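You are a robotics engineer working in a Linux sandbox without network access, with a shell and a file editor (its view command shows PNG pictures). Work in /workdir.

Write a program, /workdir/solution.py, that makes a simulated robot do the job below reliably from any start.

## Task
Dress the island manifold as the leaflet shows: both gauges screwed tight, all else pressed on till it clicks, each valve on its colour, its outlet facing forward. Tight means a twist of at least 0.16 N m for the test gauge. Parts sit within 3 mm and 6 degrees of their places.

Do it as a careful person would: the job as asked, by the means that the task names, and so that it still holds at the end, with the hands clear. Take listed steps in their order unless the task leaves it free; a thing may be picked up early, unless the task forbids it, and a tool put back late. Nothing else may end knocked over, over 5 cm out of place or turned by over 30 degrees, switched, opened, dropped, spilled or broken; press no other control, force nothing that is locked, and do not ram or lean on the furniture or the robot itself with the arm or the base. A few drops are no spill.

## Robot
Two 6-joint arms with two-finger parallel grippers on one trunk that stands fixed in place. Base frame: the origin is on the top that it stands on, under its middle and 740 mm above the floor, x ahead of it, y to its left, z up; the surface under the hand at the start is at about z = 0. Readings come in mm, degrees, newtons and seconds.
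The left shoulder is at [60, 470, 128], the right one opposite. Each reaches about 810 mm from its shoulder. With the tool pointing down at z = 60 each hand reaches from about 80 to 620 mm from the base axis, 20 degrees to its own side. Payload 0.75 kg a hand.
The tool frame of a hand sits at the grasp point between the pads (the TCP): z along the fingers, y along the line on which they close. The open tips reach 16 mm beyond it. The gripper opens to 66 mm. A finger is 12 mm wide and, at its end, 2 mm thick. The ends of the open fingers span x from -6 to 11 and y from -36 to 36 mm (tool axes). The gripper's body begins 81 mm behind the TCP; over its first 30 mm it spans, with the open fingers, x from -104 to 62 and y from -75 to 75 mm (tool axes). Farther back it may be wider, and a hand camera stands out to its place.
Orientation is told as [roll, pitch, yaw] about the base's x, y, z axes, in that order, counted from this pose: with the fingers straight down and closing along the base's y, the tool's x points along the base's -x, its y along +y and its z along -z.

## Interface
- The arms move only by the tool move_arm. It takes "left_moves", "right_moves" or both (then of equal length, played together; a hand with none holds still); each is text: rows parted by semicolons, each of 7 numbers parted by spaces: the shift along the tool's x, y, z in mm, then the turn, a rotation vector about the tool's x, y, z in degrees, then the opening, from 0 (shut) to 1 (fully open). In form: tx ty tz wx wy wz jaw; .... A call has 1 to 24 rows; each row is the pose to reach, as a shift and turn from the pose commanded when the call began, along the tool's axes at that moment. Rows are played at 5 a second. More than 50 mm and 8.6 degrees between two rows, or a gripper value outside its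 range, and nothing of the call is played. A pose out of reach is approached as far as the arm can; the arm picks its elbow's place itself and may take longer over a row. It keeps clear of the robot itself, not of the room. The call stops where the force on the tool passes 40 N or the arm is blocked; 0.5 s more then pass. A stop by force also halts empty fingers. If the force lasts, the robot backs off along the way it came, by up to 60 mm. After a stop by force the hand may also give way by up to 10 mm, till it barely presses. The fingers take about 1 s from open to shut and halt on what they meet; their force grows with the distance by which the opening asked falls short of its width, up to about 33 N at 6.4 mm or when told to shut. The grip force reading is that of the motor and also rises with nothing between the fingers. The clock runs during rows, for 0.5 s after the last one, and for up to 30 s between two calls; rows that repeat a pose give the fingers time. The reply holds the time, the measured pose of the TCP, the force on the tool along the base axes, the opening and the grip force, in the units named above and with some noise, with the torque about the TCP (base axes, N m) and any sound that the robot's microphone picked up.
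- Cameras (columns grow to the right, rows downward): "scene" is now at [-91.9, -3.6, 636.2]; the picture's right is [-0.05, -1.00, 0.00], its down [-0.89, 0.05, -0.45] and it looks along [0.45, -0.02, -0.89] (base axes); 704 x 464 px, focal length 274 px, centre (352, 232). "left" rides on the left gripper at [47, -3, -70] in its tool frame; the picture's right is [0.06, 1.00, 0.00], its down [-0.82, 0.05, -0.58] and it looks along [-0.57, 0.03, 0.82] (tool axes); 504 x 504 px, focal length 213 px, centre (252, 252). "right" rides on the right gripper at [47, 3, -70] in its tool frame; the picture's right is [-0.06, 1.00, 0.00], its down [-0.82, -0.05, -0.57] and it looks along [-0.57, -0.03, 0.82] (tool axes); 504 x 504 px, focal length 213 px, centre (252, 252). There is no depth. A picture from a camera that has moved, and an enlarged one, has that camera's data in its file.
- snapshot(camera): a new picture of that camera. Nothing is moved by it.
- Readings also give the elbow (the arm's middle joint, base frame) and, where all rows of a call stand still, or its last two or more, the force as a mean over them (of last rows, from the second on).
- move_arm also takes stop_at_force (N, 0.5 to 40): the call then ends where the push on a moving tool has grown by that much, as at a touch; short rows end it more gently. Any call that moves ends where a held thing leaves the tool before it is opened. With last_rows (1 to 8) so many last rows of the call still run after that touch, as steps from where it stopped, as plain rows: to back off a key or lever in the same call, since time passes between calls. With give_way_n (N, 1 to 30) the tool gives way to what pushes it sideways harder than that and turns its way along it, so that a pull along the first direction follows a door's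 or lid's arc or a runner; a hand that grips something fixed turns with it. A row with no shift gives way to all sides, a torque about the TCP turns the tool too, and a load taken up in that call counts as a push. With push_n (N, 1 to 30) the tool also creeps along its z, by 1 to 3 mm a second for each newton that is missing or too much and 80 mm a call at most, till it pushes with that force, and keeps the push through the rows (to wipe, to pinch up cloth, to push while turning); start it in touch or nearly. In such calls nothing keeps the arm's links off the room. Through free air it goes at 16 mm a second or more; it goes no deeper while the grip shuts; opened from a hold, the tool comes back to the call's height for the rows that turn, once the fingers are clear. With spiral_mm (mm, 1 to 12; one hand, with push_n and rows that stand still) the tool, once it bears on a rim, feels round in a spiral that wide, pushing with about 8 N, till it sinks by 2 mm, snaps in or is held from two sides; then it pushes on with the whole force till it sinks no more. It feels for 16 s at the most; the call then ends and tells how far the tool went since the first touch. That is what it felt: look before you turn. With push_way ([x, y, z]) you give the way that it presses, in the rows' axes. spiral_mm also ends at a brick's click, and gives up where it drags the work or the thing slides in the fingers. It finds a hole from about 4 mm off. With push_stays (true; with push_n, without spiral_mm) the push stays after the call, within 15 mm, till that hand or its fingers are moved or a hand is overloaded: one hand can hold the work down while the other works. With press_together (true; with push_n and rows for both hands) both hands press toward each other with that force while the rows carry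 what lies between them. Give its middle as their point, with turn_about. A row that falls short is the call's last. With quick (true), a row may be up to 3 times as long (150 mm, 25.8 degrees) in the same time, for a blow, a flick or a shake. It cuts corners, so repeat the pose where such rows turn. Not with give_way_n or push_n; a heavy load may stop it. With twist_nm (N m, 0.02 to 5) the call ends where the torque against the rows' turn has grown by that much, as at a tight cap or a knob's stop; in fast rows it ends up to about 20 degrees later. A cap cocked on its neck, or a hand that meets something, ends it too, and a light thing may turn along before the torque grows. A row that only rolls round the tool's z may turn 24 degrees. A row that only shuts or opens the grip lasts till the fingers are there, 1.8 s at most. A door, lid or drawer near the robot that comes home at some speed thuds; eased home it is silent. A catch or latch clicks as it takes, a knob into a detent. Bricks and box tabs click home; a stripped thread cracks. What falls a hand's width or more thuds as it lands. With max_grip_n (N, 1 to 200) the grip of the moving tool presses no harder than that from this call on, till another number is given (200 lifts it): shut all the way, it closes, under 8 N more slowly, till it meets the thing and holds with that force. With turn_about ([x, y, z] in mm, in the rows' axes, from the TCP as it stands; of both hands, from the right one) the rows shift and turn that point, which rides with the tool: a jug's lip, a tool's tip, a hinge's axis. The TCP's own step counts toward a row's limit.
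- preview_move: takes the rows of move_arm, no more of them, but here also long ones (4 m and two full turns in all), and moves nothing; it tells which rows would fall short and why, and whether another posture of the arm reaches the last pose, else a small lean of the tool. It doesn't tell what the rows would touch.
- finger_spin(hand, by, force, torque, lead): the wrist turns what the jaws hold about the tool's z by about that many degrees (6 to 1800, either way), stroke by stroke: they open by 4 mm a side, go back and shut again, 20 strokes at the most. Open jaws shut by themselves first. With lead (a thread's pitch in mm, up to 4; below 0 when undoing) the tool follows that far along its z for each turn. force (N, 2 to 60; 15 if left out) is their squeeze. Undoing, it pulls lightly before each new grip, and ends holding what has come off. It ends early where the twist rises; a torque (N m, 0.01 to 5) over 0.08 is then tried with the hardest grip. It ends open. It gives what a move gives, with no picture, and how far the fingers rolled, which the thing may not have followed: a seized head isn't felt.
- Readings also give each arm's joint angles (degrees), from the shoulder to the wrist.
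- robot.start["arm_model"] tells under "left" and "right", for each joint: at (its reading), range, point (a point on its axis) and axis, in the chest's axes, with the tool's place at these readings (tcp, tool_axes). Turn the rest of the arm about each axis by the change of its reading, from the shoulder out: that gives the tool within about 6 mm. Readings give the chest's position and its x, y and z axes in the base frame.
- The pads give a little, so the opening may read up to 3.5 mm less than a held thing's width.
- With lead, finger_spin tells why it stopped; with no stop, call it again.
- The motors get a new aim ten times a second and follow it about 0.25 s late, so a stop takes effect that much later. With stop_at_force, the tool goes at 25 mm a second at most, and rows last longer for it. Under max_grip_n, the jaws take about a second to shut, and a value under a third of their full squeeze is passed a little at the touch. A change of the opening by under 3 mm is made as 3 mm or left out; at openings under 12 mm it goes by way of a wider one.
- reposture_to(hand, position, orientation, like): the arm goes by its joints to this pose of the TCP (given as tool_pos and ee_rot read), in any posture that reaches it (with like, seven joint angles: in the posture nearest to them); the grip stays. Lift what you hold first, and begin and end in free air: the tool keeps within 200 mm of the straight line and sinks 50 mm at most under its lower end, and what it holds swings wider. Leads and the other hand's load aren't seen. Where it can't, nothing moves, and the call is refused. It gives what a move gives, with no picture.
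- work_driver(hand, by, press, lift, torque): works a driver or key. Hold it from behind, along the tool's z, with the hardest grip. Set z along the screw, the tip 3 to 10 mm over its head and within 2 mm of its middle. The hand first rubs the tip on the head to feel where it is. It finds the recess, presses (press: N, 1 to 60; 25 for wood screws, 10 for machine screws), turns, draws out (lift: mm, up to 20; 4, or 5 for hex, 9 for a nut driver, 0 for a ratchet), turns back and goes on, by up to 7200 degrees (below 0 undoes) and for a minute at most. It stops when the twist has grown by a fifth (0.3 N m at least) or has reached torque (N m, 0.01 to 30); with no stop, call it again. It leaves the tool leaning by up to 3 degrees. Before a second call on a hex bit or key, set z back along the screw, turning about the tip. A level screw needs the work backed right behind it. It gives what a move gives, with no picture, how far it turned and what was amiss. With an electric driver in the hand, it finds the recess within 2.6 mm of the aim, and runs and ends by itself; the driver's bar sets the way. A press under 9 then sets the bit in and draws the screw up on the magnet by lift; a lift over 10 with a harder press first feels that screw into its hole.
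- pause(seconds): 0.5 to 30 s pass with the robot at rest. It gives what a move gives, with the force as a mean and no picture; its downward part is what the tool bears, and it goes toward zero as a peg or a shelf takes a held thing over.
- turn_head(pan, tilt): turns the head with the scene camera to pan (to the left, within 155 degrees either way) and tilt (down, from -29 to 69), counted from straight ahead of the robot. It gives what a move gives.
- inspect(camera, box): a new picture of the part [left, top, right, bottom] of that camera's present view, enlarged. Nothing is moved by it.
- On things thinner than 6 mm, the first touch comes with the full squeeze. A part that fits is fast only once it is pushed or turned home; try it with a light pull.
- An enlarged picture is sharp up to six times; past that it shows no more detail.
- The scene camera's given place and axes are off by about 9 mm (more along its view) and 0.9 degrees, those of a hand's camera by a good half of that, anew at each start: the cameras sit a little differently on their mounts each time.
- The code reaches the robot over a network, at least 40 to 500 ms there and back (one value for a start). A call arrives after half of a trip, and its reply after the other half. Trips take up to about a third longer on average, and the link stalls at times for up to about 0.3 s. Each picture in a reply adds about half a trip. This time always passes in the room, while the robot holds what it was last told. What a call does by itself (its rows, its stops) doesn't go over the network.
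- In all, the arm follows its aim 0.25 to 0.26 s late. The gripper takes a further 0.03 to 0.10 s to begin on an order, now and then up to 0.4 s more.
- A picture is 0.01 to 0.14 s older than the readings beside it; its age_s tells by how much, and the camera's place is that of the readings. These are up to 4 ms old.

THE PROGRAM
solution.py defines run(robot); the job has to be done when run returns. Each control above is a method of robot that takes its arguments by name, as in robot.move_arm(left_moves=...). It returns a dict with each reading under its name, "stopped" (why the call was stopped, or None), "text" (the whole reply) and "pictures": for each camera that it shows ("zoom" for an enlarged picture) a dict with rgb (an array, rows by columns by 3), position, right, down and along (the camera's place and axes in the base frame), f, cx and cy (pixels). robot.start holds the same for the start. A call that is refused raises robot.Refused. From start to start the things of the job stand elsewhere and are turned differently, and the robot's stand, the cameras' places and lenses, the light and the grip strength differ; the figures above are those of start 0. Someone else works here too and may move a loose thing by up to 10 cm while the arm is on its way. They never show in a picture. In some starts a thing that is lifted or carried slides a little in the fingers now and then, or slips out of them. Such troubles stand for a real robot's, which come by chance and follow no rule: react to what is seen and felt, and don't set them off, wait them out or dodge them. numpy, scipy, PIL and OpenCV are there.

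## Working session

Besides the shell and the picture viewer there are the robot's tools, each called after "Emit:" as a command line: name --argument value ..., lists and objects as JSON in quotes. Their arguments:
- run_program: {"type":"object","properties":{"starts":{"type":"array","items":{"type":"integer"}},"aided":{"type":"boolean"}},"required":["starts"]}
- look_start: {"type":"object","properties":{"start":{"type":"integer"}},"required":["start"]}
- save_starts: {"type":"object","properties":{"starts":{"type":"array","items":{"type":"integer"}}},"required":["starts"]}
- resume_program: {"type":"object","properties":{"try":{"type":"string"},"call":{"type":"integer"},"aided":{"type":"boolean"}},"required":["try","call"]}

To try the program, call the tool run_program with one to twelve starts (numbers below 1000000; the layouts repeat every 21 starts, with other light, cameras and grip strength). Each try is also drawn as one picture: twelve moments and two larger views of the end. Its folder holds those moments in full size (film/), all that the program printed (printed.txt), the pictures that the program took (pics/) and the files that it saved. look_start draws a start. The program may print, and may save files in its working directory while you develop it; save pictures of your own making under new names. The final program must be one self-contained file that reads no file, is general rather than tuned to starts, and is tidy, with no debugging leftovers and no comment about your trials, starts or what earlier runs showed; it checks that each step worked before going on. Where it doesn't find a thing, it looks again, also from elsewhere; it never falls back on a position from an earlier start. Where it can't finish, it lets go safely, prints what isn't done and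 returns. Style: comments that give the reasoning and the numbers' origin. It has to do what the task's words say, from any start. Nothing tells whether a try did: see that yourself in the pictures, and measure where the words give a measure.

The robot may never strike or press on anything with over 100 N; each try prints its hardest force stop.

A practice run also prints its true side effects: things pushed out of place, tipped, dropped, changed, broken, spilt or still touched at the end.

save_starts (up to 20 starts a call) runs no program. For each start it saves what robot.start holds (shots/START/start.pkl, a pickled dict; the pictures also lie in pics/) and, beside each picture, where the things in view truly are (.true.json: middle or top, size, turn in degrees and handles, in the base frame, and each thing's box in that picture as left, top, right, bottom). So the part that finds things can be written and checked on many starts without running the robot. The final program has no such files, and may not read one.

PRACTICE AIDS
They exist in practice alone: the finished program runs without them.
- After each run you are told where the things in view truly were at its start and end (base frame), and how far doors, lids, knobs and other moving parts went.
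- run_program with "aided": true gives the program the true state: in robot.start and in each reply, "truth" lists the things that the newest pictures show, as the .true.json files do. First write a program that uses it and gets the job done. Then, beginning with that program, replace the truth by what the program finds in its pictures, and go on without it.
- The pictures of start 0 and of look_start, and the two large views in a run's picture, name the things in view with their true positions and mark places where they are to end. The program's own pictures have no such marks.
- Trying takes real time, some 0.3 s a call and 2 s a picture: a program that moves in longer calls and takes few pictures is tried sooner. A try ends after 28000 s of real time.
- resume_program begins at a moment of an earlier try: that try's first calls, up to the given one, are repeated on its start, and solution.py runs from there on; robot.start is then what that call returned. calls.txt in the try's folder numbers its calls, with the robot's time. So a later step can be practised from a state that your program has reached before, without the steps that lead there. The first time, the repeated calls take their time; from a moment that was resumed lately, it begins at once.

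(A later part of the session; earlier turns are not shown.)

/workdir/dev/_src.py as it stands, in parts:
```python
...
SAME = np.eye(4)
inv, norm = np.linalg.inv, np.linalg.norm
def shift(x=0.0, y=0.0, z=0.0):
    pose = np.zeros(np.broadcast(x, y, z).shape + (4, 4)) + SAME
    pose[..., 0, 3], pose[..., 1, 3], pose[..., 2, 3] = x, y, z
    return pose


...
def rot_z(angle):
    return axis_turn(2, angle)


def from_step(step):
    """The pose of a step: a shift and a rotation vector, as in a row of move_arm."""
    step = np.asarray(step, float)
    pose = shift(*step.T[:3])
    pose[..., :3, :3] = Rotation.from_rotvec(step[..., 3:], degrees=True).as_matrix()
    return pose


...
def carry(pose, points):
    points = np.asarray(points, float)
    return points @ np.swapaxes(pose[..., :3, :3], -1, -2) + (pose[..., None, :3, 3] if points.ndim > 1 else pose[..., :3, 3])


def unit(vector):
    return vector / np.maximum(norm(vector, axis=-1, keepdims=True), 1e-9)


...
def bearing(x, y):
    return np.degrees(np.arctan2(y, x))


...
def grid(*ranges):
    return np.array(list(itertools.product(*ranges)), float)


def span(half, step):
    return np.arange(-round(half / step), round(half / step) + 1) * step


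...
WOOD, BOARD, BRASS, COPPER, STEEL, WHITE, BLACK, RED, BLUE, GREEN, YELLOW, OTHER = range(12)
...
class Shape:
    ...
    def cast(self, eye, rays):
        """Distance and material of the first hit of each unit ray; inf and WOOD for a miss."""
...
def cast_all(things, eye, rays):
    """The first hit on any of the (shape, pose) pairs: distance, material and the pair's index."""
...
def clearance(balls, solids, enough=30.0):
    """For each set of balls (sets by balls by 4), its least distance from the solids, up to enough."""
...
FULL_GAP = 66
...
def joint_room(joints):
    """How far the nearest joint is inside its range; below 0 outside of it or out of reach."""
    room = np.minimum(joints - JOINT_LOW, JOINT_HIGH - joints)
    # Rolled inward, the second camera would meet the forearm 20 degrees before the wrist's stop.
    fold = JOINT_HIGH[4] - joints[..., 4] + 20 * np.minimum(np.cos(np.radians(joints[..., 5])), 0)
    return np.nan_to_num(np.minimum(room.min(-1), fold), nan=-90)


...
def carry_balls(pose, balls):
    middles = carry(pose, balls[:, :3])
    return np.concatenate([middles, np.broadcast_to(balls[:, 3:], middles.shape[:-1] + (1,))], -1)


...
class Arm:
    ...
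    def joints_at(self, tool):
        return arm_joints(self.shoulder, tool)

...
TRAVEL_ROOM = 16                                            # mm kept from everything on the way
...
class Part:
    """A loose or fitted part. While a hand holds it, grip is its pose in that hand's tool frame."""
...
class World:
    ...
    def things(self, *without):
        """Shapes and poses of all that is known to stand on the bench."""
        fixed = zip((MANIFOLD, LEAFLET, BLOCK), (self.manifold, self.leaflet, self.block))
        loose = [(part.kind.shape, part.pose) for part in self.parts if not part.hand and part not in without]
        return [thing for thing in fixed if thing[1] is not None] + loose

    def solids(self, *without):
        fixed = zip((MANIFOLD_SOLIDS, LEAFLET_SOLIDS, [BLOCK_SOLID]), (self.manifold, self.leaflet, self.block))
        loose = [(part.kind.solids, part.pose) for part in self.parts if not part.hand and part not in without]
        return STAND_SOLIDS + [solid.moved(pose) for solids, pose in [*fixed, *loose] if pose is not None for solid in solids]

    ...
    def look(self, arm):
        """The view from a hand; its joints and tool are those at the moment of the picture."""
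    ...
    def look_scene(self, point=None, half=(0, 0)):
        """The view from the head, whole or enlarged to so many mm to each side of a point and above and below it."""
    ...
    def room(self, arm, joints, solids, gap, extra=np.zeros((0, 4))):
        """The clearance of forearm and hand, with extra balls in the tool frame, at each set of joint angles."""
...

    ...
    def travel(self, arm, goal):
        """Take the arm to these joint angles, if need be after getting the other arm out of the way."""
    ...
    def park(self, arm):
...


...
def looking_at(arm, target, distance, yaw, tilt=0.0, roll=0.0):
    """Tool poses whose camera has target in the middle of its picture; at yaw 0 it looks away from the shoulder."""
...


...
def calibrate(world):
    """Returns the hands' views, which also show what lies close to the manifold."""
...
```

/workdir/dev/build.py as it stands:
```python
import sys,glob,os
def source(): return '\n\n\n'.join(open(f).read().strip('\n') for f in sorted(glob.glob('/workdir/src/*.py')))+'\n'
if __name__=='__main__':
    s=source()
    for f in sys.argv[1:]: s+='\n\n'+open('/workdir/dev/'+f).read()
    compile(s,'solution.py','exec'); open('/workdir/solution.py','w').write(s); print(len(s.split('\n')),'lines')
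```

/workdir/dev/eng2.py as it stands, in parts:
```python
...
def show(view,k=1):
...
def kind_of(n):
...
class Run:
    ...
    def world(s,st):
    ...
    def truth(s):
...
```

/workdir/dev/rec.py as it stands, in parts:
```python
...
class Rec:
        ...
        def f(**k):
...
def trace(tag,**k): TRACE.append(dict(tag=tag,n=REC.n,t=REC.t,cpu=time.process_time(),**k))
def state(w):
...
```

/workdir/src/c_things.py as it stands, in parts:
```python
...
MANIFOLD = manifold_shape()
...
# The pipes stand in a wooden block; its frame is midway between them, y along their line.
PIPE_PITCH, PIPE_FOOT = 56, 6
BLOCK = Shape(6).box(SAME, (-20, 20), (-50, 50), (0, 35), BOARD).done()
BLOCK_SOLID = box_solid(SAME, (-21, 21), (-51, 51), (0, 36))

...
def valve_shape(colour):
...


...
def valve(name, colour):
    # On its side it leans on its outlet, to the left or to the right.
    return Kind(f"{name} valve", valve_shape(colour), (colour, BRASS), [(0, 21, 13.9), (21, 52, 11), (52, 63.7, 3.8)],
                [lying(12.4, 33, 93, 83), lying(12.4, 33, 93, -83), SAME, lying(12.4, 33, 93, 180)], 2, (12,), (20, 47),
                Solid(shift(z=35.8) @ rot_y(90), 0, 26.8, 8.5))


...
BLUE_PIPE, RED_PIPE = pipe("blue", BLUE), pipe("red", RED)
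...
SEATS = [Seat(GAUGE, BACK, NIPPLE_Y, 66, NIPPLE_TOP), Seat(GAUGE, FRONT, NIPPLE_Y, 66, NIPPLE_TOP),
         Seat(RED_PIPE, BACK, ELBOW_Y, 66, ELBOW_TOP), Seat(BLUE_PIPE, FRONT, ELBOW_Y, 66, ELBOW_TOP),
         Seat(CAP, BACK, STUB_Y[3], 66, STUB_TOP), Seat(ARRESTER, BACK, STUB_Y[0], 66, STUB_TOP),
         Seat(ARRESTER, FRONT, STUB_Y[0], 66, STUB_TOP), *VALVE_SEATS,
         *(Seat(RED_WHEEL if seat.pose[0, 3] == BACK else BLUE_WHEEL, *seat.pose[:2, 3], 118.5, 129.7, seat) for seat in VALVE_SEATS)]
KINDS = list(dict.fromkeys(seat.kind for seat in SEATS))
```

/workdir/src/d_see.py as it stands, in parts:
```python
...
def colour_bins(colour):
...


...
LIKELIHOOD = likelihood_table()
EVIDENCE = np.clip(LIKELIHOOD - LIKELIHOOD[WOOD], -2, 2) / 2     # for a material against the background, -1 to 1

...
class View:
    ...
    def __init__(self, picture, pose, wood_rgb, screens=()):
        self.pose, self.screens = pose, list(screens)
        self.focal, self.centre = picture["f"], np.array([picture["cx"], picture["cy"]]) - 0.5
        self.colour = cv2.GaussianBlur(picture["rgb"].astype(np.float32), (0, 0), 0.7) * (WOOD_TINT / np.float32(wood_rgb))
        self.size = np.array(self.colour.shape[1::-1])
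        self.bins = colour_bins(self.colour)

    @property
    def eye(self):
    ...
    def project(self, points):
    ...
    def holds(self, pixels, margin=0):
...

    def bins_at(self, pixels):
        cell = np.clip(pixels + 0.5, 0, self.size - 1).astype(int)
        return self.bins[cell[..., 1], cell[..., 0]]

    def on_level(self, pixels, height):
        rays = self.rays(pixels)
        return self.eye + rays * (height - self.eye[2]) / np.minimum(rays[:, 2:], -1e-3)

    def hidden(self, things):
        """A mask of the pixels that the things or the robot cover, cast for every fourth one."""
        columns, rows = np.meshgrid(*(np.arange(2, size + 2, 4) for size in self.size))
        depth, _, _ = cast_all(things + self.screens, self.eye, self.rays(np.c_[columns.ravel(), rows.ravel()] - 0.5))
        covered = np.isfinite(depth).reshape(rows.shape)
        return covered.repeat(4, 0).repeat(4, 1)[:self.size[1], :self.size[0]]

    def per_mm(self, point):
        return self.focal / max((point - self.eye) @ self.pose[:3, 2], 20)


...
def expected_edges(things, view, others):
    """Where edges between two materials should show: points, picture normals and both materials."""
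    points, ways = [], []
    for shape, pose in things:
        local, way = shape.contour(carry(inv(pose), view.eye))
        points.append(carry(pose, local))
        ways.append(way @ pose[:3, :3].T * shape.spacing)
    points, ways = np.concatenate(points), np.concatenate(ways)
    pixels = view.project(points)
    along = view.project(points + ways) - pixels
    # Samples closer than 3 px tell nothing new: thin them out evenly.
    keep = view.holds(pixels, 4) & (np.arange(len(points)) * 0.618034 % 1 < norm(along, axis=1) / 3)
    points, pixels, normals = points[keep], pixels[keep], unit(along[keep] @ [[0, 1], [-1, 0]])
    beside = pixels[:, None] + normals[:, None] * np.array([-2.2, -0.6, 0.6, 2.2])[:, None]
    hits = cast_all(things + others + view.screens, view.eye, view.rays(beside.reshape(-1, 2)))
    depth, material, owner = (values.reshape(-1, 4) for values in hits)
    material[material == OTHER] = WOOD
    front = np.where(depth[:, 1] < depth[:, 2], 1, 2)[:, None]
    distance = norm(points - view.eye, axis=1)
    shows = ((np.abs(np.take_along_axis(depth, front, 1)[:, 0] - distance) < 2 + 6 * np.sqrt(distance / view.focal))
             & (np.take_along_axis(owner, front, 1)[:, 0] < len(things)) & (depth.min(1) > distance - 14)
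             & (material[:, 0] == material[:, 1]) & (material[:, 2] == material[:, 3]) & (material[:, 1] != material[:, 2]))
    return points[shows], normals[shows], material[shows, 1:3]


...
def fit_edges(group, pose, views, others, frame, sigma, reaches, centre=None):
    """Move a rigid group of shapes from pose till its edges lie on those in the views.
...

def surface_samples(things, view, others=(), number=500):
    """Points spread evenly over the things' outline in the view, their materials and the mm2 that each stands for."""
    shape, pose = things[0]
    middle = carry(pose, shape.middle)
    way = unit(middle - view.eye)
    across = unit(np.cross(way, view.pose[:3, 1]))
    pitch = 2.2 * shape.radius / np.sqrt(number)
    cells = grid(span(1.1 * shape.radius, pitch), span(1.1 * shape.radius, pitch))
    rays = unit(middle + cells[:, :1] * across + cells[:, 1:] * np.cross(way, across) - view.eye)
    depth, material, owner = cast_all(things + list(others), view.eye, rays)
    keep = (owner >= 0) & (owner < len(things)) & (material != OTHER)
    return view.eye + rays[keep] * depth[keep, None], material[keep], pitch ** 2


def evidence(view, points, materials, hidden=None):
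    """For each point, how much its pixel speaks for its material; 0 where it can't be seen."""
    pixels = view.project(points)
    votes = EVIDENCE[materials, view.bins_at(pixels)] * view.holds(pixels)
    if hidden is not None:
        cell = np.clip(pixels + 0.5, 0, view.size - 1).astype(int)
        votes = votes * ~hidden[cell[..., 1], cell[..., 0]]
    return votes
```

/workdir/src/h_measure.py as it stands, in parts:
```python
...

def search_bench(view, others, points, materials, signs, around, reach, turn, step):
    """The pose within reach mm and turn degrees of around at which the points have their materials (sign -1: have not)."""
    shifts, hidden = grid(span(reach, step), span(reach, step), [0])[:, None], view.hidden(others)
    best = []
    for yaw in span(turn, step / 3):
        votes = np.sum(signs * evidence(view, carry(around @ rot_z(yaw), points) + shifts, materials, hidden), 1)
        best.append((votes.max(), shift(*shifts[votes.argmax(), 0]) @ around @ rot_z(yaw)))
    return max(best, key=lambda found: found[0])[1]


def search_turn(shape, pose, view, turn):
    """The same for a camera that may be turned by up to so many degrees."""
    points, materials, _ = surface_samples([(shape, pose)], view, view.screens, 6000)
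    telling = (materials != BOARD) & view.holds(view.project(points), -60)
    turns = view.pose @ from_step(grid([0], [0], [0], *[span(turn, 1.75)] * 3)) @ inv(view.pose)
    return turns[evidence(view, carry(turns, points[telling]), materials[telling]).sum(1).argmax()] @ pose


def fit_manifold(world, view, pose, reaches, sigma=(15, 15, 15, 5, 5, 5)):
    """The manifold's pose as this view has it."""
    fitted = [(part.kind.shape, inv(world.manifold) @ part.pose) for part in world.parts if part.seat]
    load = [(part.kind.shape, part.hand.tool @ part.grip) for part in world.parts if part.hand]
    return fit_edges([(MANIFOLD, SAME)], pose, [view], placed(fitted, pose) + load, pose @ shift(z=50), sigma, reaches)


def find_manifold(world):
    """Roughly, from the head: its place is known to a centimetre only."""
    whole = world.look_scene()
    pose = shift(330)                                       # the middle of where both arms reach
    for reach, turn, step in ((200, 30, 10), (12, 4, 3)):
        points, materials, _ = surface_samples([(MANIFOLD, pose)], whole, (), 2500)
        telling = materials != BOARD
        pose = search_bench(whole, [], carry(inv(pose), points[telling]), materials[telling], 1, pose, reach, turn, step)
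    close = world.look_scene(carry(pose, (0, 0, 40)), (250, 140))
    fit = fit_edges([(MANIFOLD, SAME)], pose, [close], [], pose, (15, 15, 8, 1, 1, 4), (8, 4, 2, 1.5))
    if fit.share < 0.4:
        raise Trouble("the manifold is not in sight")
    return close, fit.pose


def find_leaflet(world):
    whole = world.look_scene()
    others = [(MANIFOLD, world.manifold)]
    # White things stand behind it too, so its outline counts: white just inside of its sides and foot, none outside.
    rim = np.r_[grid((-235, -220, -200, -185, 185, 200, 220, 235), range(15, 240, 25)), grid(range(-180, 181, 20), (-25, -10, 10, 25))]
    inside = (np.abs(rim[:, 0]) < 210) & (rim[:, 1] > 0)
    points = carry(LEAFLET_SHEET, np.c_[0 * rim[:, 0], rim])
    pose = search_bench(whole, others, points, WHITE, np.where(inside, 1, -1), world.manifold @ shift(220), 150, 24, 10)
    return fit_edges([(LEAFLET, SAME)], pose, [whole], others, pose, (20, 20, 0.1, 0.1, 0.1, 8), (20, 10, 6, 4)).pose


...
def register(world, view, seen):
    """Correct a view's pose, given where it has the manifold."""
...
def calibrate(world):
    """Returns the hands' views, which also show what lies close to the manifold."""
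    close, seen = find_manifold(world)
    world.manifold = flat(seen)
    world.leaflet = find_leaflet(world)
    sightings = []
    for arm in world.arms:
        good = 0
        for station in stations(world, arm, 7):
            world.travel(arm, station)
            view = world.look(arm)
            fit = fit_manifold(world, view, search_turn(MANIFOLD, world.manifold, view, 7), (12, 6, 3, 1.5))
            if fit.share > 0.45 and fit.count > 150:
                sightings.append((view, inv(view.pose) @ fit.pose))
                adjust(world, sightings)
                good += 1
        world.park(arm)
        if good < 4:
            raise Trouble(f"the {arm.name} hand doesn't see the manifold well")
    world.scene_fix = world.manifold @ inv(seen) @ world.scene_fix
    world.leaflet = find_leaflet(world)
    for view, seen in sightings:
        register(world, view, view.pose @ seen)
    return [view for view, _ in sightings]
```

View /workdir/pics/a.png

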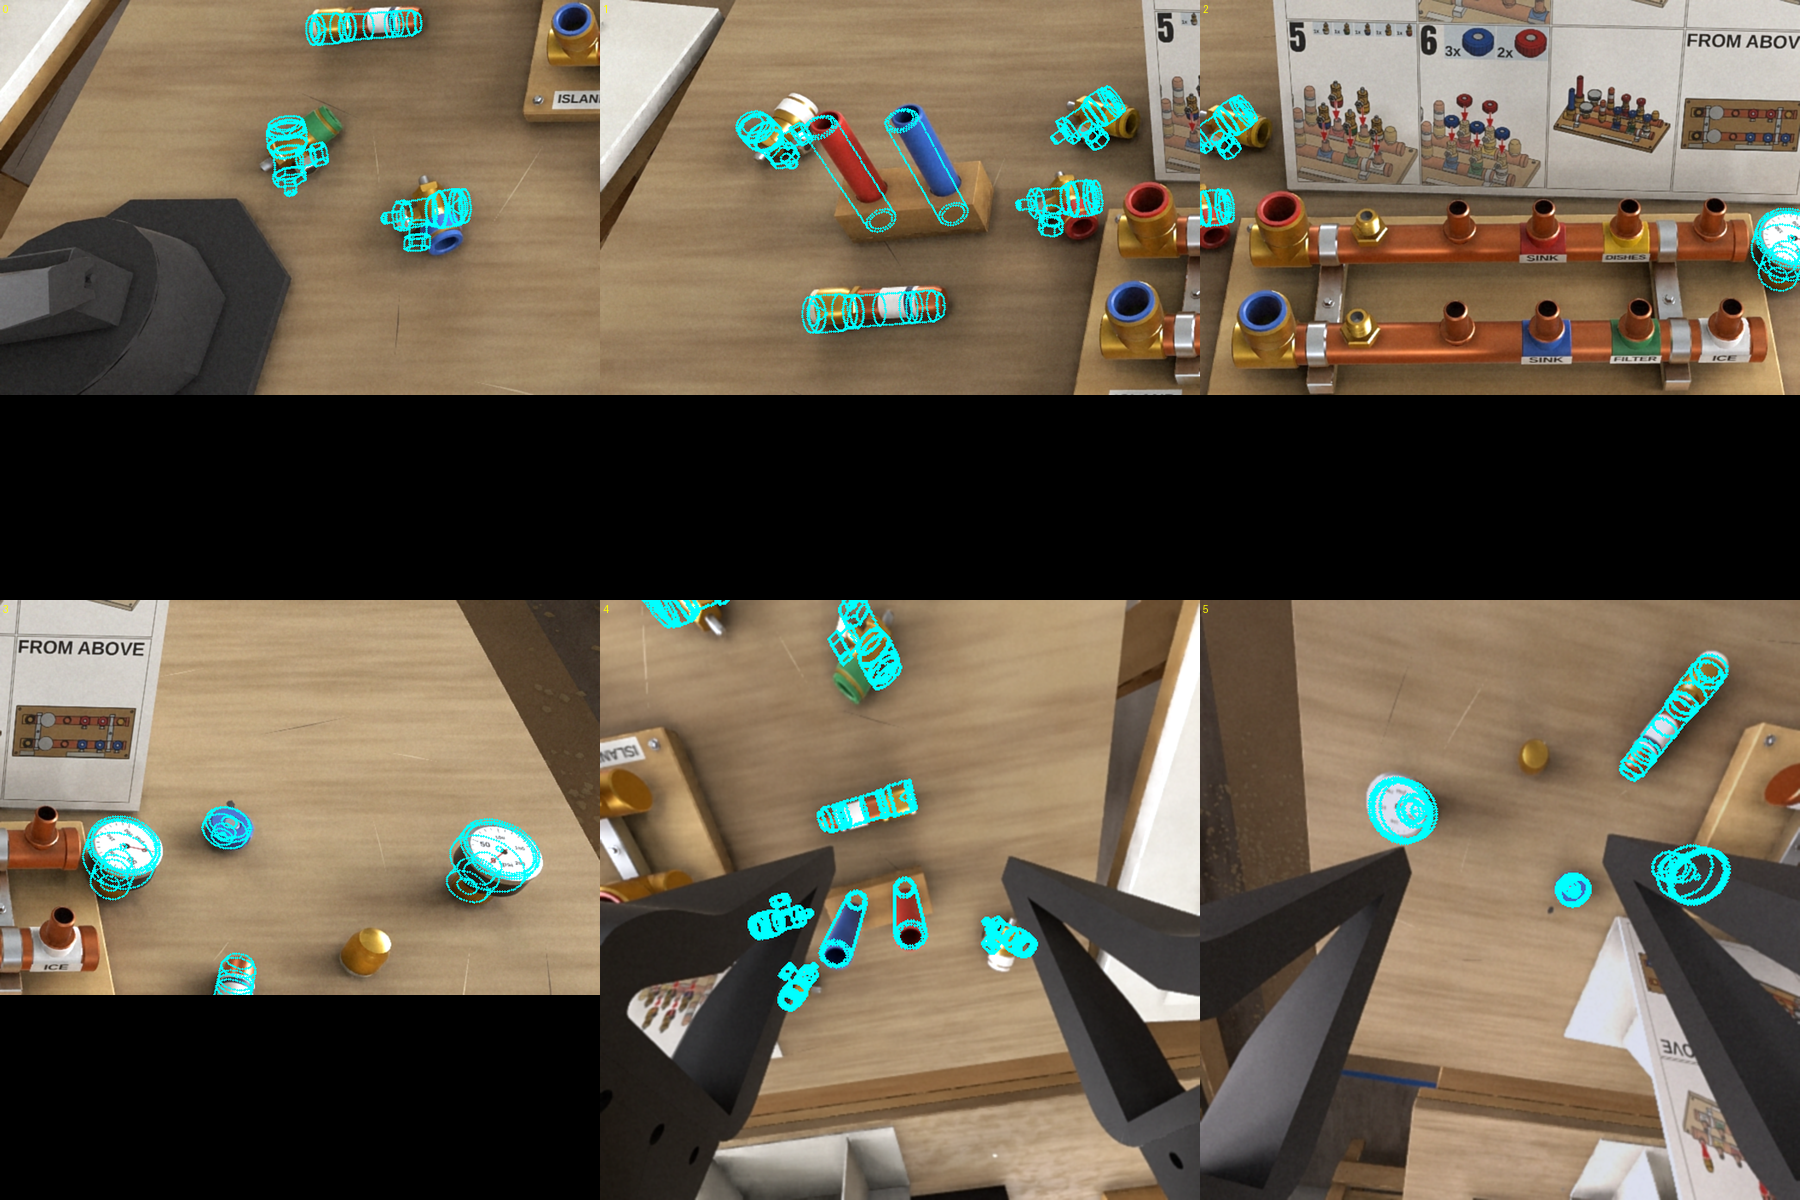

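```bash
cd /workdir; export OMP_NUM_THREADS=1 OPENBLAS_NUM_THREADS=1; python3 - <<'E'
s=open('/workdir/src/d_see.py').read()
a=s.index('def surface_samples'); b=s.index('def evidence')
s=s[:a]+'''def skin(shape, eye, rays_across):
    """Points spread evenly over the shape as seen from eye, their materials and the mm2 that each stands for."""
    way = unit(shape.middle - eye)
    across = unit(np.cross(way, np.eye(3)[np.abs(way).argmin()]))
    pitch = 2.2 * shape.radius / rays_across
    cells = grid(span(1.1 * shape.radius, pitch), span(1.1 * shape.radius, pitch))
    rays = unit(shape.middle + cells[:, :1] * across + cells[:, 1:] * np.cross(way, across) - eye)
    depth, material = shape.cast(eye, rays)
    keep = np.isfinite(depth) & (material != OTHER) & (material != BOARD)
    return eye + rays[keep] * depth[keep, None], material[keep], pitch ** 2


@functools.cache
def far_skin(shape, direction):
    return skin(shape, shape.middle + 500 * unit(np.array(direction)), 20)


def skin_in_view(shape, pose, view):
    """The same for a small thing, in the base frame; kept for directions some 14 degrees apart."""
    direction = unit(carry(inv(pose), view.eye) - shape.middle)
    points, materials, area = far_skin(shape, tuple(np.round(4 * direction)))
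    return carry(pose, points), materials, area


'''+s[b:]
s=s.replace('''    pixels = view.project(points)
    votes = EVIDENCE[materials, view.bins_at(pixels)] * view.holds(pixels)
    if hidden is not None:
        cell = np.clip(pixels + 0.5, 0, view.size - 1).astype(int)
        votes = votes * ~hidden[cell[..., 1], cell[..., 0]]
    return votes
''','''    pixels = view.project(points)
    column, row = np.moveaxis(np.clip(pixels + 0.5, 0, view.size - 1).astype(int), -1, 0)
    shows = view.holds(pixels) & (norm(points - view.eye, axis=-1) < view.depth[row // 4, column // 4] + 3)
    return EVIDENCE[materials, view.bins[row, column]] * shows, shows
''').replace('def evidence(view, points, materials, hidden=None):','def evidence(view, points, materials):').replace('''"""For each point, how much its pixel speaks for its material; 0 where it can't be seen."""''','''"""For each point, how much its pixel speaks for its material (0 where it can't be seen), and whether it can."""''')
a=s.index('    def hidden(self'); b=s.index('    def per_mm')
s=s[:a]+'''    def cover(self, things):
        """Note, for every fourth pixel, how far away the things and the robot block the sight."""
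        columns, rows = np.meshgrid(*(np.arange(2, size + 2, 4) for size in self.size))
        depth, _, _ = cast_all(things, self.eye, self.rays(np.c_[columns.ravel(), rows.ravel()] - 0.5))
        self.depth = np.minimum(self.depth, depth.reshape(rows.shape))

    def uncover(self):
        self.depth = np.full((self.size[::-1] + 3) // 4, np.inf)

'''+s[b:]
a=s.index('    def bins_at'); b=s.index('    def on_level')
s=s[:a]+s[b:]
s=s.replace('''        self.bins = colour_bins(self.colour)
''','''        self.bins = colour_bins(self.colour)
        self.uncover()
''')
s=s.replace('''EVIDENCE = np.clip(''','''LIKELIEST = LIKELIHOOD.argmax(0)
EVIDENCE = np.clip(''')
open('/workdir/src/d_see.py','w').write(s)
s=open('/workdir/src/h_measure.py').read()
s=s.replace('def search_bench(view, others, points','def search_bench(view, points')
s=s.replace('''    shifts, hidden = grid(span(reach, step), span(reach, step), [0])[:, None], view.hidden(others)
''','''    shifts = grid(span(reach, step), span(reach, step), [0])[:, None]
''').replace('+ shifts, materials, hidden), 1)','+ shifts, materials)[0], 1)')
a=s.index('def search_turn'); b=s.index('def fit_manifold')
s=s[:a]+'''def search_turn(view, pose, turn):
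    """The manifold's rough pose in the view of a camera that may be turned by up to so many degrees."""
    points, materials, _ = skin(MANIFOLD, carry(inv(pose), view.eye), 70)
    turns = view.pose @ from_step(grid([0], [0], [0], *[span(turn, 1.75)] * 3)) @ inv(view.pose)
    return turns[evidence(view, carry(turns @ pose, points), materials)[0].sum(1).argmax()] @ pose


'''+s[b:]
s=s.replace('search_turn(MANIFOLD, world.manifold, view, 7)','search_turn(view, world.manifold, 7)')
s=s.replace('''        points, materials, _ = surface_samples([(MANIFOLD, pose)], whole, (), 2500)
        telling = materials != BOARD
        pose = search_bench(whole, [], carry(inv(pose), points[telling]), materials[telling], 1, pose, reach, turn, step)
''','''        points, materials, _ = skin(MANIFOLD, carry(inv(pose), whole.eye), 50)
        pose = search_bench(whole, points, materials, 1, pose, reach, turn, step)
''')
s=s.replace('''    others = [(MANIFOLD, world.manifold)]
''','''    others = [(MANIFOLD, world.manifold)]
    whole.cover(others + whole.screens)
''').replace('search_bench(whole, others, points','search_bench(whole, points')
open('/workdir/src/h_measure.py','w').write(s)
s=open('/workdir/src/c_things.py').read()
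s=s.replace('PIPE_PITCH, PIPE_FOOT = 56, 6','PIPE_PITCH, PIPE_FOOT, BLOCK_TOP = 56, 6, 35').replace('(-50, 50), (0, 35), BOARD)','(-50, 50), (0, BLOCK_TOP), BOARD)').replace('(-51, 51), (0, 36))','(-51, 51), (0, BLOCK_TOP + 1))')
s=s.replace('valve_shape(colour), (colour, BRASS),','valve_shape(colour), (colour, BRASS) if colour == YELLOW else (colour,),')
open('/workdir/src/c_things.py','w').write(s)
E
cat > src/i_find.py <<'E'
# --------------------------------------------------------------------------------------------------
# Finding the loose parts.
# --------------------------------------------------------------------------------------------------


def upright(pose):
    return pose[2, 2] > 0.97


def in_block(kind, pose):
    return kind in (RED_PIPE, BLUE_PIPE) and upright(pose)


def on_bench(place):
    """Within the arms' reach, on the bench that they stand on."""
    return -120 < place[0] < 720 and abs(place[1]) < 650


def part_skin(kind, pose, view):
    points, materials, area = skin_in_view(kind.shape, pose, view)
    free = points[:, 2] > (BLOCK_TOP if in_block(kind, pose) else -np.inf)
    return points[free], materials[free], area


def support(kind, pose, view, reach=0.0, step=1.0):
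    """Slide the part over the bench by up to reach. At the best place: the mm2 that speak for it, those in sight, the pose."""
    points, materials, area = part_skin(kind, pose, view)
    shifts = grid(span(reach, step), span(reach, step), [0])
    votes, shows = evidence(view, points + shifts[:, None], materials)
    best = np.argmax(votes.sum(1) - 0.05 * norm(shifts, axis=1))
    return votes[best].sum() * area, shows[best].sum() * area, shift(*shifts[best]) @ pose


def patches(view, material):
    """The middle pixels of patches of that material which no known thing accounts for."""
    covered = cv2.dilate(np.isfinite(view.depth).astype(np.uint8), np.ones((2, 2))).repeat(4, 0).repeat(4, 1)
    mask = (LIKELIEST[view.bins] == material) & (EVIDENCE[material, view.bins] > 0.5) & (covered[:view.size[1], :view.size[0]] == 0)
    _, _, stats, middles = cv2.connectedComponentsWithStats(cv2.morphologyEx(mask.astype(np.uint8), cv2.MORPH_OPEN, np.ones((2, 2))))
    places = view.on_level(middles, 20)
    # The smallest mark is a valve's band seen end on, the largest a gauge's dial.
    return [middle for middle, place, area in zip(middles[1:], places[1:], stats[1:, 4])
            if on_bench(place) and area > 12 and 50 < area / view.per_mm(place) ** 2 < 3500]


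def explain(kind, view, pixel, material, rests):
    """The pose, among the ways to rest, in which the part has that material at the pixel and suits the picture best."""
    tries = []
    for rest in rests:
        for yaw in range(0, 360, 20) if kind.outlet or abs(rest[2, 2]) < 0.97 else [0]:
            pose = shift(*view.on_level(pixel[None], (rest @ kind.middle)[2, 3])[0, :2]) @ rot_z(yaw) @ rest
            points, materials, _ = part_skin(kind, pose, view)
            if np.any(materials == material):
                mark = points[materials == material].mean(0)
                tries.append(support(kind, shift(*(view.on_level(pixel[None], mark[2])[0] - mark)) @ pose, view, 10, 5))
    if not tries:
        return None
    pose = max(tries, key=lambda found: found[0])[2]
    middle = shift(*(pose @ kind.middle)[:2, 3])
    tries = [support(kind, middle @ rot_z(yaw) @ inv(middle) @ pose, view, 4, 2) for yaw in (0, -7, 7, -14, 14)]
    return max(tries, key=lambda found: found[0])


def fit_resting(kind, pose, views, others, reaches, lean=1.5):
    """Fit a part that rests on something: free to slide and turn, but hardly to rise or lean."""
    frame = shift(*(pose @ kind.middle)[:3, 3])
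    if in_block(kind, pose):
        others = others + [(BLOCK, shift(*pose[:2, 3]))]
    return fit_edges([(kind.shape, SAME)], pose, views, others, frame, (8, 8, 2, lean, lean, 12), reaches)


class Candidate:
    """A part that one view suggests, weighed in all views."""

    def __init__(self, kind, pose, views):
        self.kind, self.pose = kind, pose
        self.weigh(views)

    def weigh(self, views):
        place = (self.pose @ self.kind.middle)[:3, 3]
        views = [view for view in views if view.holds(view.project(place), -20)]
        speaks, shows = np.array([support(self.kind, self.pose, view, 3, 3)[:2] for view in views] + [(0, 1)]).T
        sharpness = np.array([min(view.per_mm(place), 1.5) for view in views] + [1])
        self.views = [views[i] for i in np.argsort(-speaks[:-1] * sharpness[:-1])[:3] if speaks[i] > 0]
        self.share = np.sum(speaks * sharpness) / np.sum(shows * sharpness)
        self.area = speaks.max()


def missing(world):
    counts = {kind: sum(seat.kind is kind for seat in SEATS) - sum(part.kind is kind for part in world.parts) for kind in KINDS}
    return [kind for kind, count in counts.items() if count > 0]


def place_block(world):
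    """The block is of the bench's colour, so it is placed by the two pipes in it."""
    feet = [part.pose[:3, 3] for part in world.parts if in_block(part.kind, part.pose) and not part.seat and not part.hand]
    if len(feet) == 2:
        world.block = shift(*np.mean(feet, 0)[:2]) @ rot_z(bearing(*(feet[0] - feet[1])[:2]) + 90)


def detect(world, views, unusual=False):
    """Add those of the missing parts that the views show."""
    for view in views:
        view.uncover()
        view.cover(world.things() + view.screens)
    for view in views:
        candidates, wanted = [], missing(world)
        for material in {mark for kind in wanted for mark in kind.marks}:
            for pixel, kind in itertools.product(patches(view, material), wanted):
                found = material in kind.marks and explain(kind, view, pixel, material, kind.rests[:None if unusual else kind.usual])
                if found and found[0] > max(150, 0.3 * found[1]):
                    candidates.append(Candidate(kind, found[2], views))
        # The part that accounts for most goes first, and hides its pixels from the smaller ones that might be a piece of it.
        for candidate in sorted(candidates, key=lambda candidate: -candidate.area * candidate.share):
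            candidate.weigh(views)
            if candidate.kind in missing(world) and candidate.share > 0.3 and candidate.area > 200:
                fit = fit_resting(candidate.kind, candidate.pose, candidate.views, world.things(), (5, 3, 2))
                overlap = clearance(carry_balls(fit.pose[None], candidate.kind.balls), world.solids())[0]
                debug(candidate, fit, overlap)
                if fit.share > 0.3 and overlap > -7:
                    world.parts.append(Part(candidate.kind, fit.pose))
                    place_block(world)
                    for other in views:
                        other.cover([(candidate.kind.shape, fit.pose)])
E
cd dev; cat > t_det.py <<'E'
from eng2 import *
import eng2
def survey_views(r):
    W=r.world(r.T[-1]['state']); man={t['n']:t for t in r.T if t['tag']=='man'}
    ns=[t['n'] for t in r.views]; V=[r.view(n,W) for n in ns[-10:]]
    for n in man:
        v=r.view(n,W); register(W,v,v.pose@inv(r.byn[n]['pose'])@man[n]['pose']); V.append(v)
    return W,V
if __name__=='__main__':
  for name in sys.argv[1:]:
    r=Run(name); W,V=survey_views(r); T=[t for t in r.truth() if kind_of(t['name'])]
    def debug(c,f,o):
        p=(f.pose@c.kind.middle)[:3,3]; d=[(norm(p[:2]-t['centre'][:2]),t['name']) for t in T]
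        print('%-15s'%c.kind.name,p.round(0),'ev %.2f area %4.0f edge %.2f/%d ovl %.0f'%(c.share,c.area,f.share,f.count,o),'%.0f %s'%min(d) if kind_of(min(d)[1]) is not c.kind or min(d)[0]>10 else 'ok %.1f'%min(d)[0])
    eng2.debug=debug; t=time.time(); detect(W,V); print(name,'missing',[k.name for k in missing(W)],'%.1f s'%(time.time()-t))
    pickle.dump([(p.kind.name,p.pose) for p in W.parts],open(r.d+'/parts.pkl','wb'))
E
python3 t_det.py 019_start2 019_start3 019_start10
```

```text
arrester        [297. 230.  12.] ev 0.63 area 1844 edge 0.87/499 ovl -1 ok 1.2
arrester        [298. 230.  11.] ev 0.62 area 1551 edge 0.81/270 ovl -4 ok 1.8
green valve     [134. 212.  13.] ev 0.65 area 1302 edge 0.86/452 ovl -1 ok 8.5
red valve       [225. 312.  12.] ev 0.51 area 1262 edge 0.78/418 ovl -2 ok 8.0
cap             [325. 225.  16.] ev 0.58 area  496 edge 0.91/39 ovl -10 30 water hammer arrester
cap             [226. 306.  14.] ev 0.37 area  466 edge 0.46/36 ovl -8 3 red banded valve
cap             [227. 307.  14.] ev 0.38 area  489 edge 0.41/31 ovl -8 3 red banded valve
cap             [138. 215.  15.] ev 0.33 area  430 edge 0.34/18 ovl -6 8 green banded valve
gauge           [ 339. -257.   23.] ev 0.66 area 1966 edge 0.46/243 ovl -3 ok 4.0
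gauge           [ 339. -257.   25.] ev 0.69 area 1947 edge 0.59/62 ovl -4 ok 3.6
blue handwheel  [ 140. -124.   10.] ev 0.86 area  892 edge 1.00/250 ovl 0 ok 1.9
red handwheel   [  68. -178.   10.] ev 0.80 area  875 edge 0.86/245 ovl -0 ok 2.8
yellow valve    [163. -48.  13.] ev 0.45 area 1167 edge 0.56/271 ovl -1 ok 7.2
white valve     [194.  55.  12.] ev 0.35 area 1167 edge 0.68/325 ovl -1 ok 5.8
blue handwheel  [ 205. -270.    8.] ev 0.86 area  883 edge 0.77/195 ovl -2 ok 3.9
blue handwheel  [ 308. -392.   10.] ev 0.86 area  868 edge 0.96/250 ovl -0 ok 3.0
blue pipe       [394. 286.  59.] ev 0.92 area 1502 edge 0.81/201 ovl 3 ok 1.5
red pipe        [393. 342.  60.] ev 0.86 area 1480 edge 0.60/140 ovl 4 ok 1.1
blue valve      [396. 519.  12.] ev 0.36 area  900 edge 0.73/254 ovl -1 ok 6.7
red handwheel   [ 561. -248.    9.] ev 0.88 area  882 edge 0.83/225 ovl -1 ok 3.8
019_start2 missing [] 6.5 s
arrester        [335. 366.   9.] ev 0.60 area 1601 edge 0.71/389 ovl -4 ok 7.7
arrester        [333. 364.  12.] ev 0.59 area 1604 edge 0.72/368 ovl -6 ok 6.3
green valve     [215. 392.  12.] ev 0.61 area 1328 edge 0.64/331 ovl -2 13 green banded valve
blue valve      [154. 265.  16.] ev 0.51 area 1089 edge 0.74/365 ovl 2 11 blue banded valve
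blue handwheel  [138. 260.   9.] ev 0.43 area  391 edge 0.47/19 ovl -10 15 blue banded valve
blue handwheel  [142. 256.  10.] ev 0.41 area  437 edge 0.17/7 ovl -7 18 blue banded valve
gauge           [ 362. -212.   23.] ev 0.59 area 1725 edge 0.47/226 ovl -3 ok 2.7
blue handwheel  [197. -73.   9.] ev 0.90 area  939 edge 0.91/220 ovl -1 ok 0.8
red handwheel   [105.  50.  10.] ev 0.91 area  905 edge 0.96/249 ovl -0 ok 2.2
red handwheel   [194. 103.   8.] ev 0.89 area  901 edge 0.94/236 ovl -2 ok 3.6
blue handwheel  [ 108. -179.    9.] ev 0.90 area  879 edge 0.93/260 ovl -1 ok 1.2
gauge           [ 351. -482.   23.] ev 0.63 area 2064 edge 0.53/256 ovl -4 ok 3.6
cap             [ 289. -375.   15.] ev 0.45 area  545 edge 0.65/112 ovl -1 118 water hammer arrester
blue pipe       [425. 330.  61.] ev 0.93 area 1653 edge 0.85/173 ovl 5 ok 6.1
red pipe        [421. 387.  61.] ev 0.90 area 1653 edge 0.87/163 ovl 5 ok 6.6
yellow valve    [518. 229.  12.] ev 0.54 area 1357 edge 0.55/266 ovl -1 13 yellow banded valve
red valve       [426. 239.  12.] ev 0.53 area 1103 edge 0.74/371 ovl -1 13 red banded valve
blue handwheel  [ 403. -308.    9.] ev 0.87 area  870 edge 0.96/248 ovl -1 ok 2.7
white valve     [506. 494.  13.] ev 0.30 area  725 edge 0.58/146 ovl -1 11 white banded valve
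019_start3 missing [] 8.4 s
arrester        [259. 180.  11.] ev 0.70 area 1780 edge 0.92/541 ovl -2 ok 1.4
yellow valve    [135. 238.  12.] ev 0.75 area 1530 edge 0.61/298 ovl -2 ok 7.7
arrester        [259. 180.  11.] ev 0.67 area 1662 edge 0.94/446 ovl -3 ok 1.4
cap             [145. 221.  15.] ev 0.69 area  673 edge 0.46/29 ovl -7 21 yellow banded valve
blue valve      [255. 448.  12.] ev 0.49 area 1003 edge 0.78/313 ovl -2 ok 8.1
white valve     [329. 354.  14.] ev 0.49 area  799 edge 0.70/326 ovl -0 ok 6.7
blue handwheel  [262. 430.   9.] ev 0.57 area  393 edge 0.51/33 ovl -8 22 blue banded valve
blue handwheel  [261. 430.   9.] ev 0.52 area  412 edge 0.56/36 ovl -8 22 blue banded valve
blue pipe       [358. 217.  60.] ev 0.84 area 1441 edge 0.88/223 ovl 5 ok 0.7
gauge           [ 294. -275.   23.] ev 0.64 area 1873 edge 0.50/312 ovl -3 ok 2.1
gauge           [ 294. -276.   23.] ev 0.66 area 1757 edge 0.45/146 ovl -3 ok 1.8
green valve     [149.  18.  12.] ev 0.71 area 1349 edge 0.85/459 ovl -1 ok 7.6
blue handwheel  [ 142. -193.    9.] ev 0.92 area  916 edge 0.93/224 ovl -1 ok 0.2
blue handwheel  [   9. -112.    9.] ev 0.91 area  876 edge 0.91/188 ovl -1 ok 0.2
red handwheel   [  83. -210.    9.] ev 0.84 area  875 edge 0.98/214 ovl -1 ok 0.9
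red handwheel   [ 200. -261.   10.] ev 0.78 area  849 edge 0.80/196 ovl -0 ok 0.8
blue handwheel  [ 367. -330.    9.] ev 0.90 area  887 edge 0.99/230 ovl -1 ok 0.7
red pipe        [386. 265.  60.] ev 0.89 area 1578 edge 0.86/194 ovl 4 ok 1.1
red valve       [498. 205.  15.] ev 0.45 area  985 edge 0.73/364 ovl 1 ok 8.2
019_start10 missing [] 7.9 s
```

```bash
cd /workdir; export OMP_NUM_THREADS=1 OPENBLAS_NUM_THREADS=1; python3 - <<'E'
s=open('/workdir/src/d_see.py').read()
s=s.replace('''    def cover(self, things):
        """Note, for every fourth pixel, how far away the things and the robot block the sight."""''','''    def cover(self, things, nearer=0):
        """Note, for every fourth pixel, how far away the things block the sight."""''').replace('depth.reshape(rows.shape))','depth.reshape(rows.shape) - nearer)')
open('/workdir/src/d_see.py','w').write(s)
s=open('/workdir/src/i_find.py').read()
s=s.replace('''        view.cover(world.things() + view.screens)
''','''        view.cover(world.things(*world.parts) + view.screens)
        view.cover([(part.kind.shape, part.pose) for part in world.parts], 30)
''').replace('other.cover([(candidate.kind.shape, fit.pose)])','other.cover([(candidate.kind.shape, fit.pose)], 30)')
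s=s.replace('''                overlap = clearance(carry_balls(fit.pose[None], candidate.kind.balls), world.solids())[0]
''','''                overlap = clearance(carry_balls(fit.pose[None], candidate.kind.balls), world.solids()[1:])[0]
''')
s+='''

def scene_tiles(world):
    """The bench as the head sees it, enlarged about three times."""
    return [world.look_scene(np.array([x, y, 0.0]), (250, 180)) for x in (130, 450) for y in (400, 0, -400)]


def lookout(world, arm, target, yaws=range(-150, 151, 30), distance=240):
    """The nearest free joint angles from which the hand looks steeply down on target; None if there are none."""
    yaw, tilt = grid(yaws, (-30, -15, 0, 15)).T
    tools = looking_at(arm, target, distance, yaw, tilt)
    joints = arm.joints_at(tools)
    free = (joint_room(joints) > 3) & (world.room(arm, joints, world.solids(), FULL_GAP) > TRAVEL_ROOM + 4)
    cost = np.abs(tilt + 30) + 0.2 * np.abs(joints[:, 5] - arm.joints[5])
    return joints[free][cost[free].argmin()] if free.any() else None


def survey(world, views=(), near=None):
    """Look for the missing parts: from the head, then with the hands wherever the head's sight is blocked."""
    for arm in world.arms:
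        world.park(arm)
    views = scene_tiles(world) + list(views)
    detect(world, views)
    round_manifold = carry(world.manifold, [(130, 120, 0), (130, -120, 0), (0, 270, 0), (0, -270, 0), (0, 70, 0), (0, -70, 0)])
    beside = [(x, side * y, 0) for x, y in ((500, 330), (300, 520), (20, 150)) for side in (1, -1)]
    for target in np.r_[[] if near is None else [near], round_manifold, beside] if near is not None else np.r_[round_manifold, beside]:
        if not missing(world):
            break
        arm = world.arms[int(target[1] < 0)]
        station = lookout(world, arm, target)
        if station is not None:
            world.travel(arm, station)
            views.insert(0, world.look(arm))
            detect(world, views[:1])
'''
open('/workdir/src/i_find.py','w').write(s)
E
cat > dev/x_survey.py <<'E'
def debug(c,f,o): trace('cand',kind=c.kind.name,pose=f.pose,ev=c.share,area=c.area,share=f.share,count=f.count,ovl=o)
def run(robot):
    w=World(robot)
    for a in w.arms: w.park(a)
    for a in w.arms: w.look(a)
    global fit_manifold
    f0=fit_manifold
    def f1(*a,**k):
        f=f0(*a,**k); trace('man',pose=f.pose,share=f.share,count=f.count); return f
    fit_manifold=f1
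    views=calibrate(w)
    survey(w,views)
    print('missing',[k.name for k in missing(w)])
    ps=[p for p in w.parts]
    for a in w.arms:
        for p in [p for p in ps if p.place[1]*a.side>0][::2]:
            st=lookout(w,a,p.place,distance=170)
            if st is not None: w.travel(a,st); w.look(a)
        w.park(a)
    trace('end',state=state(w))
E
cd dev; python3 build.py x_survey.py rec.py
```

```text
1437 lines
```

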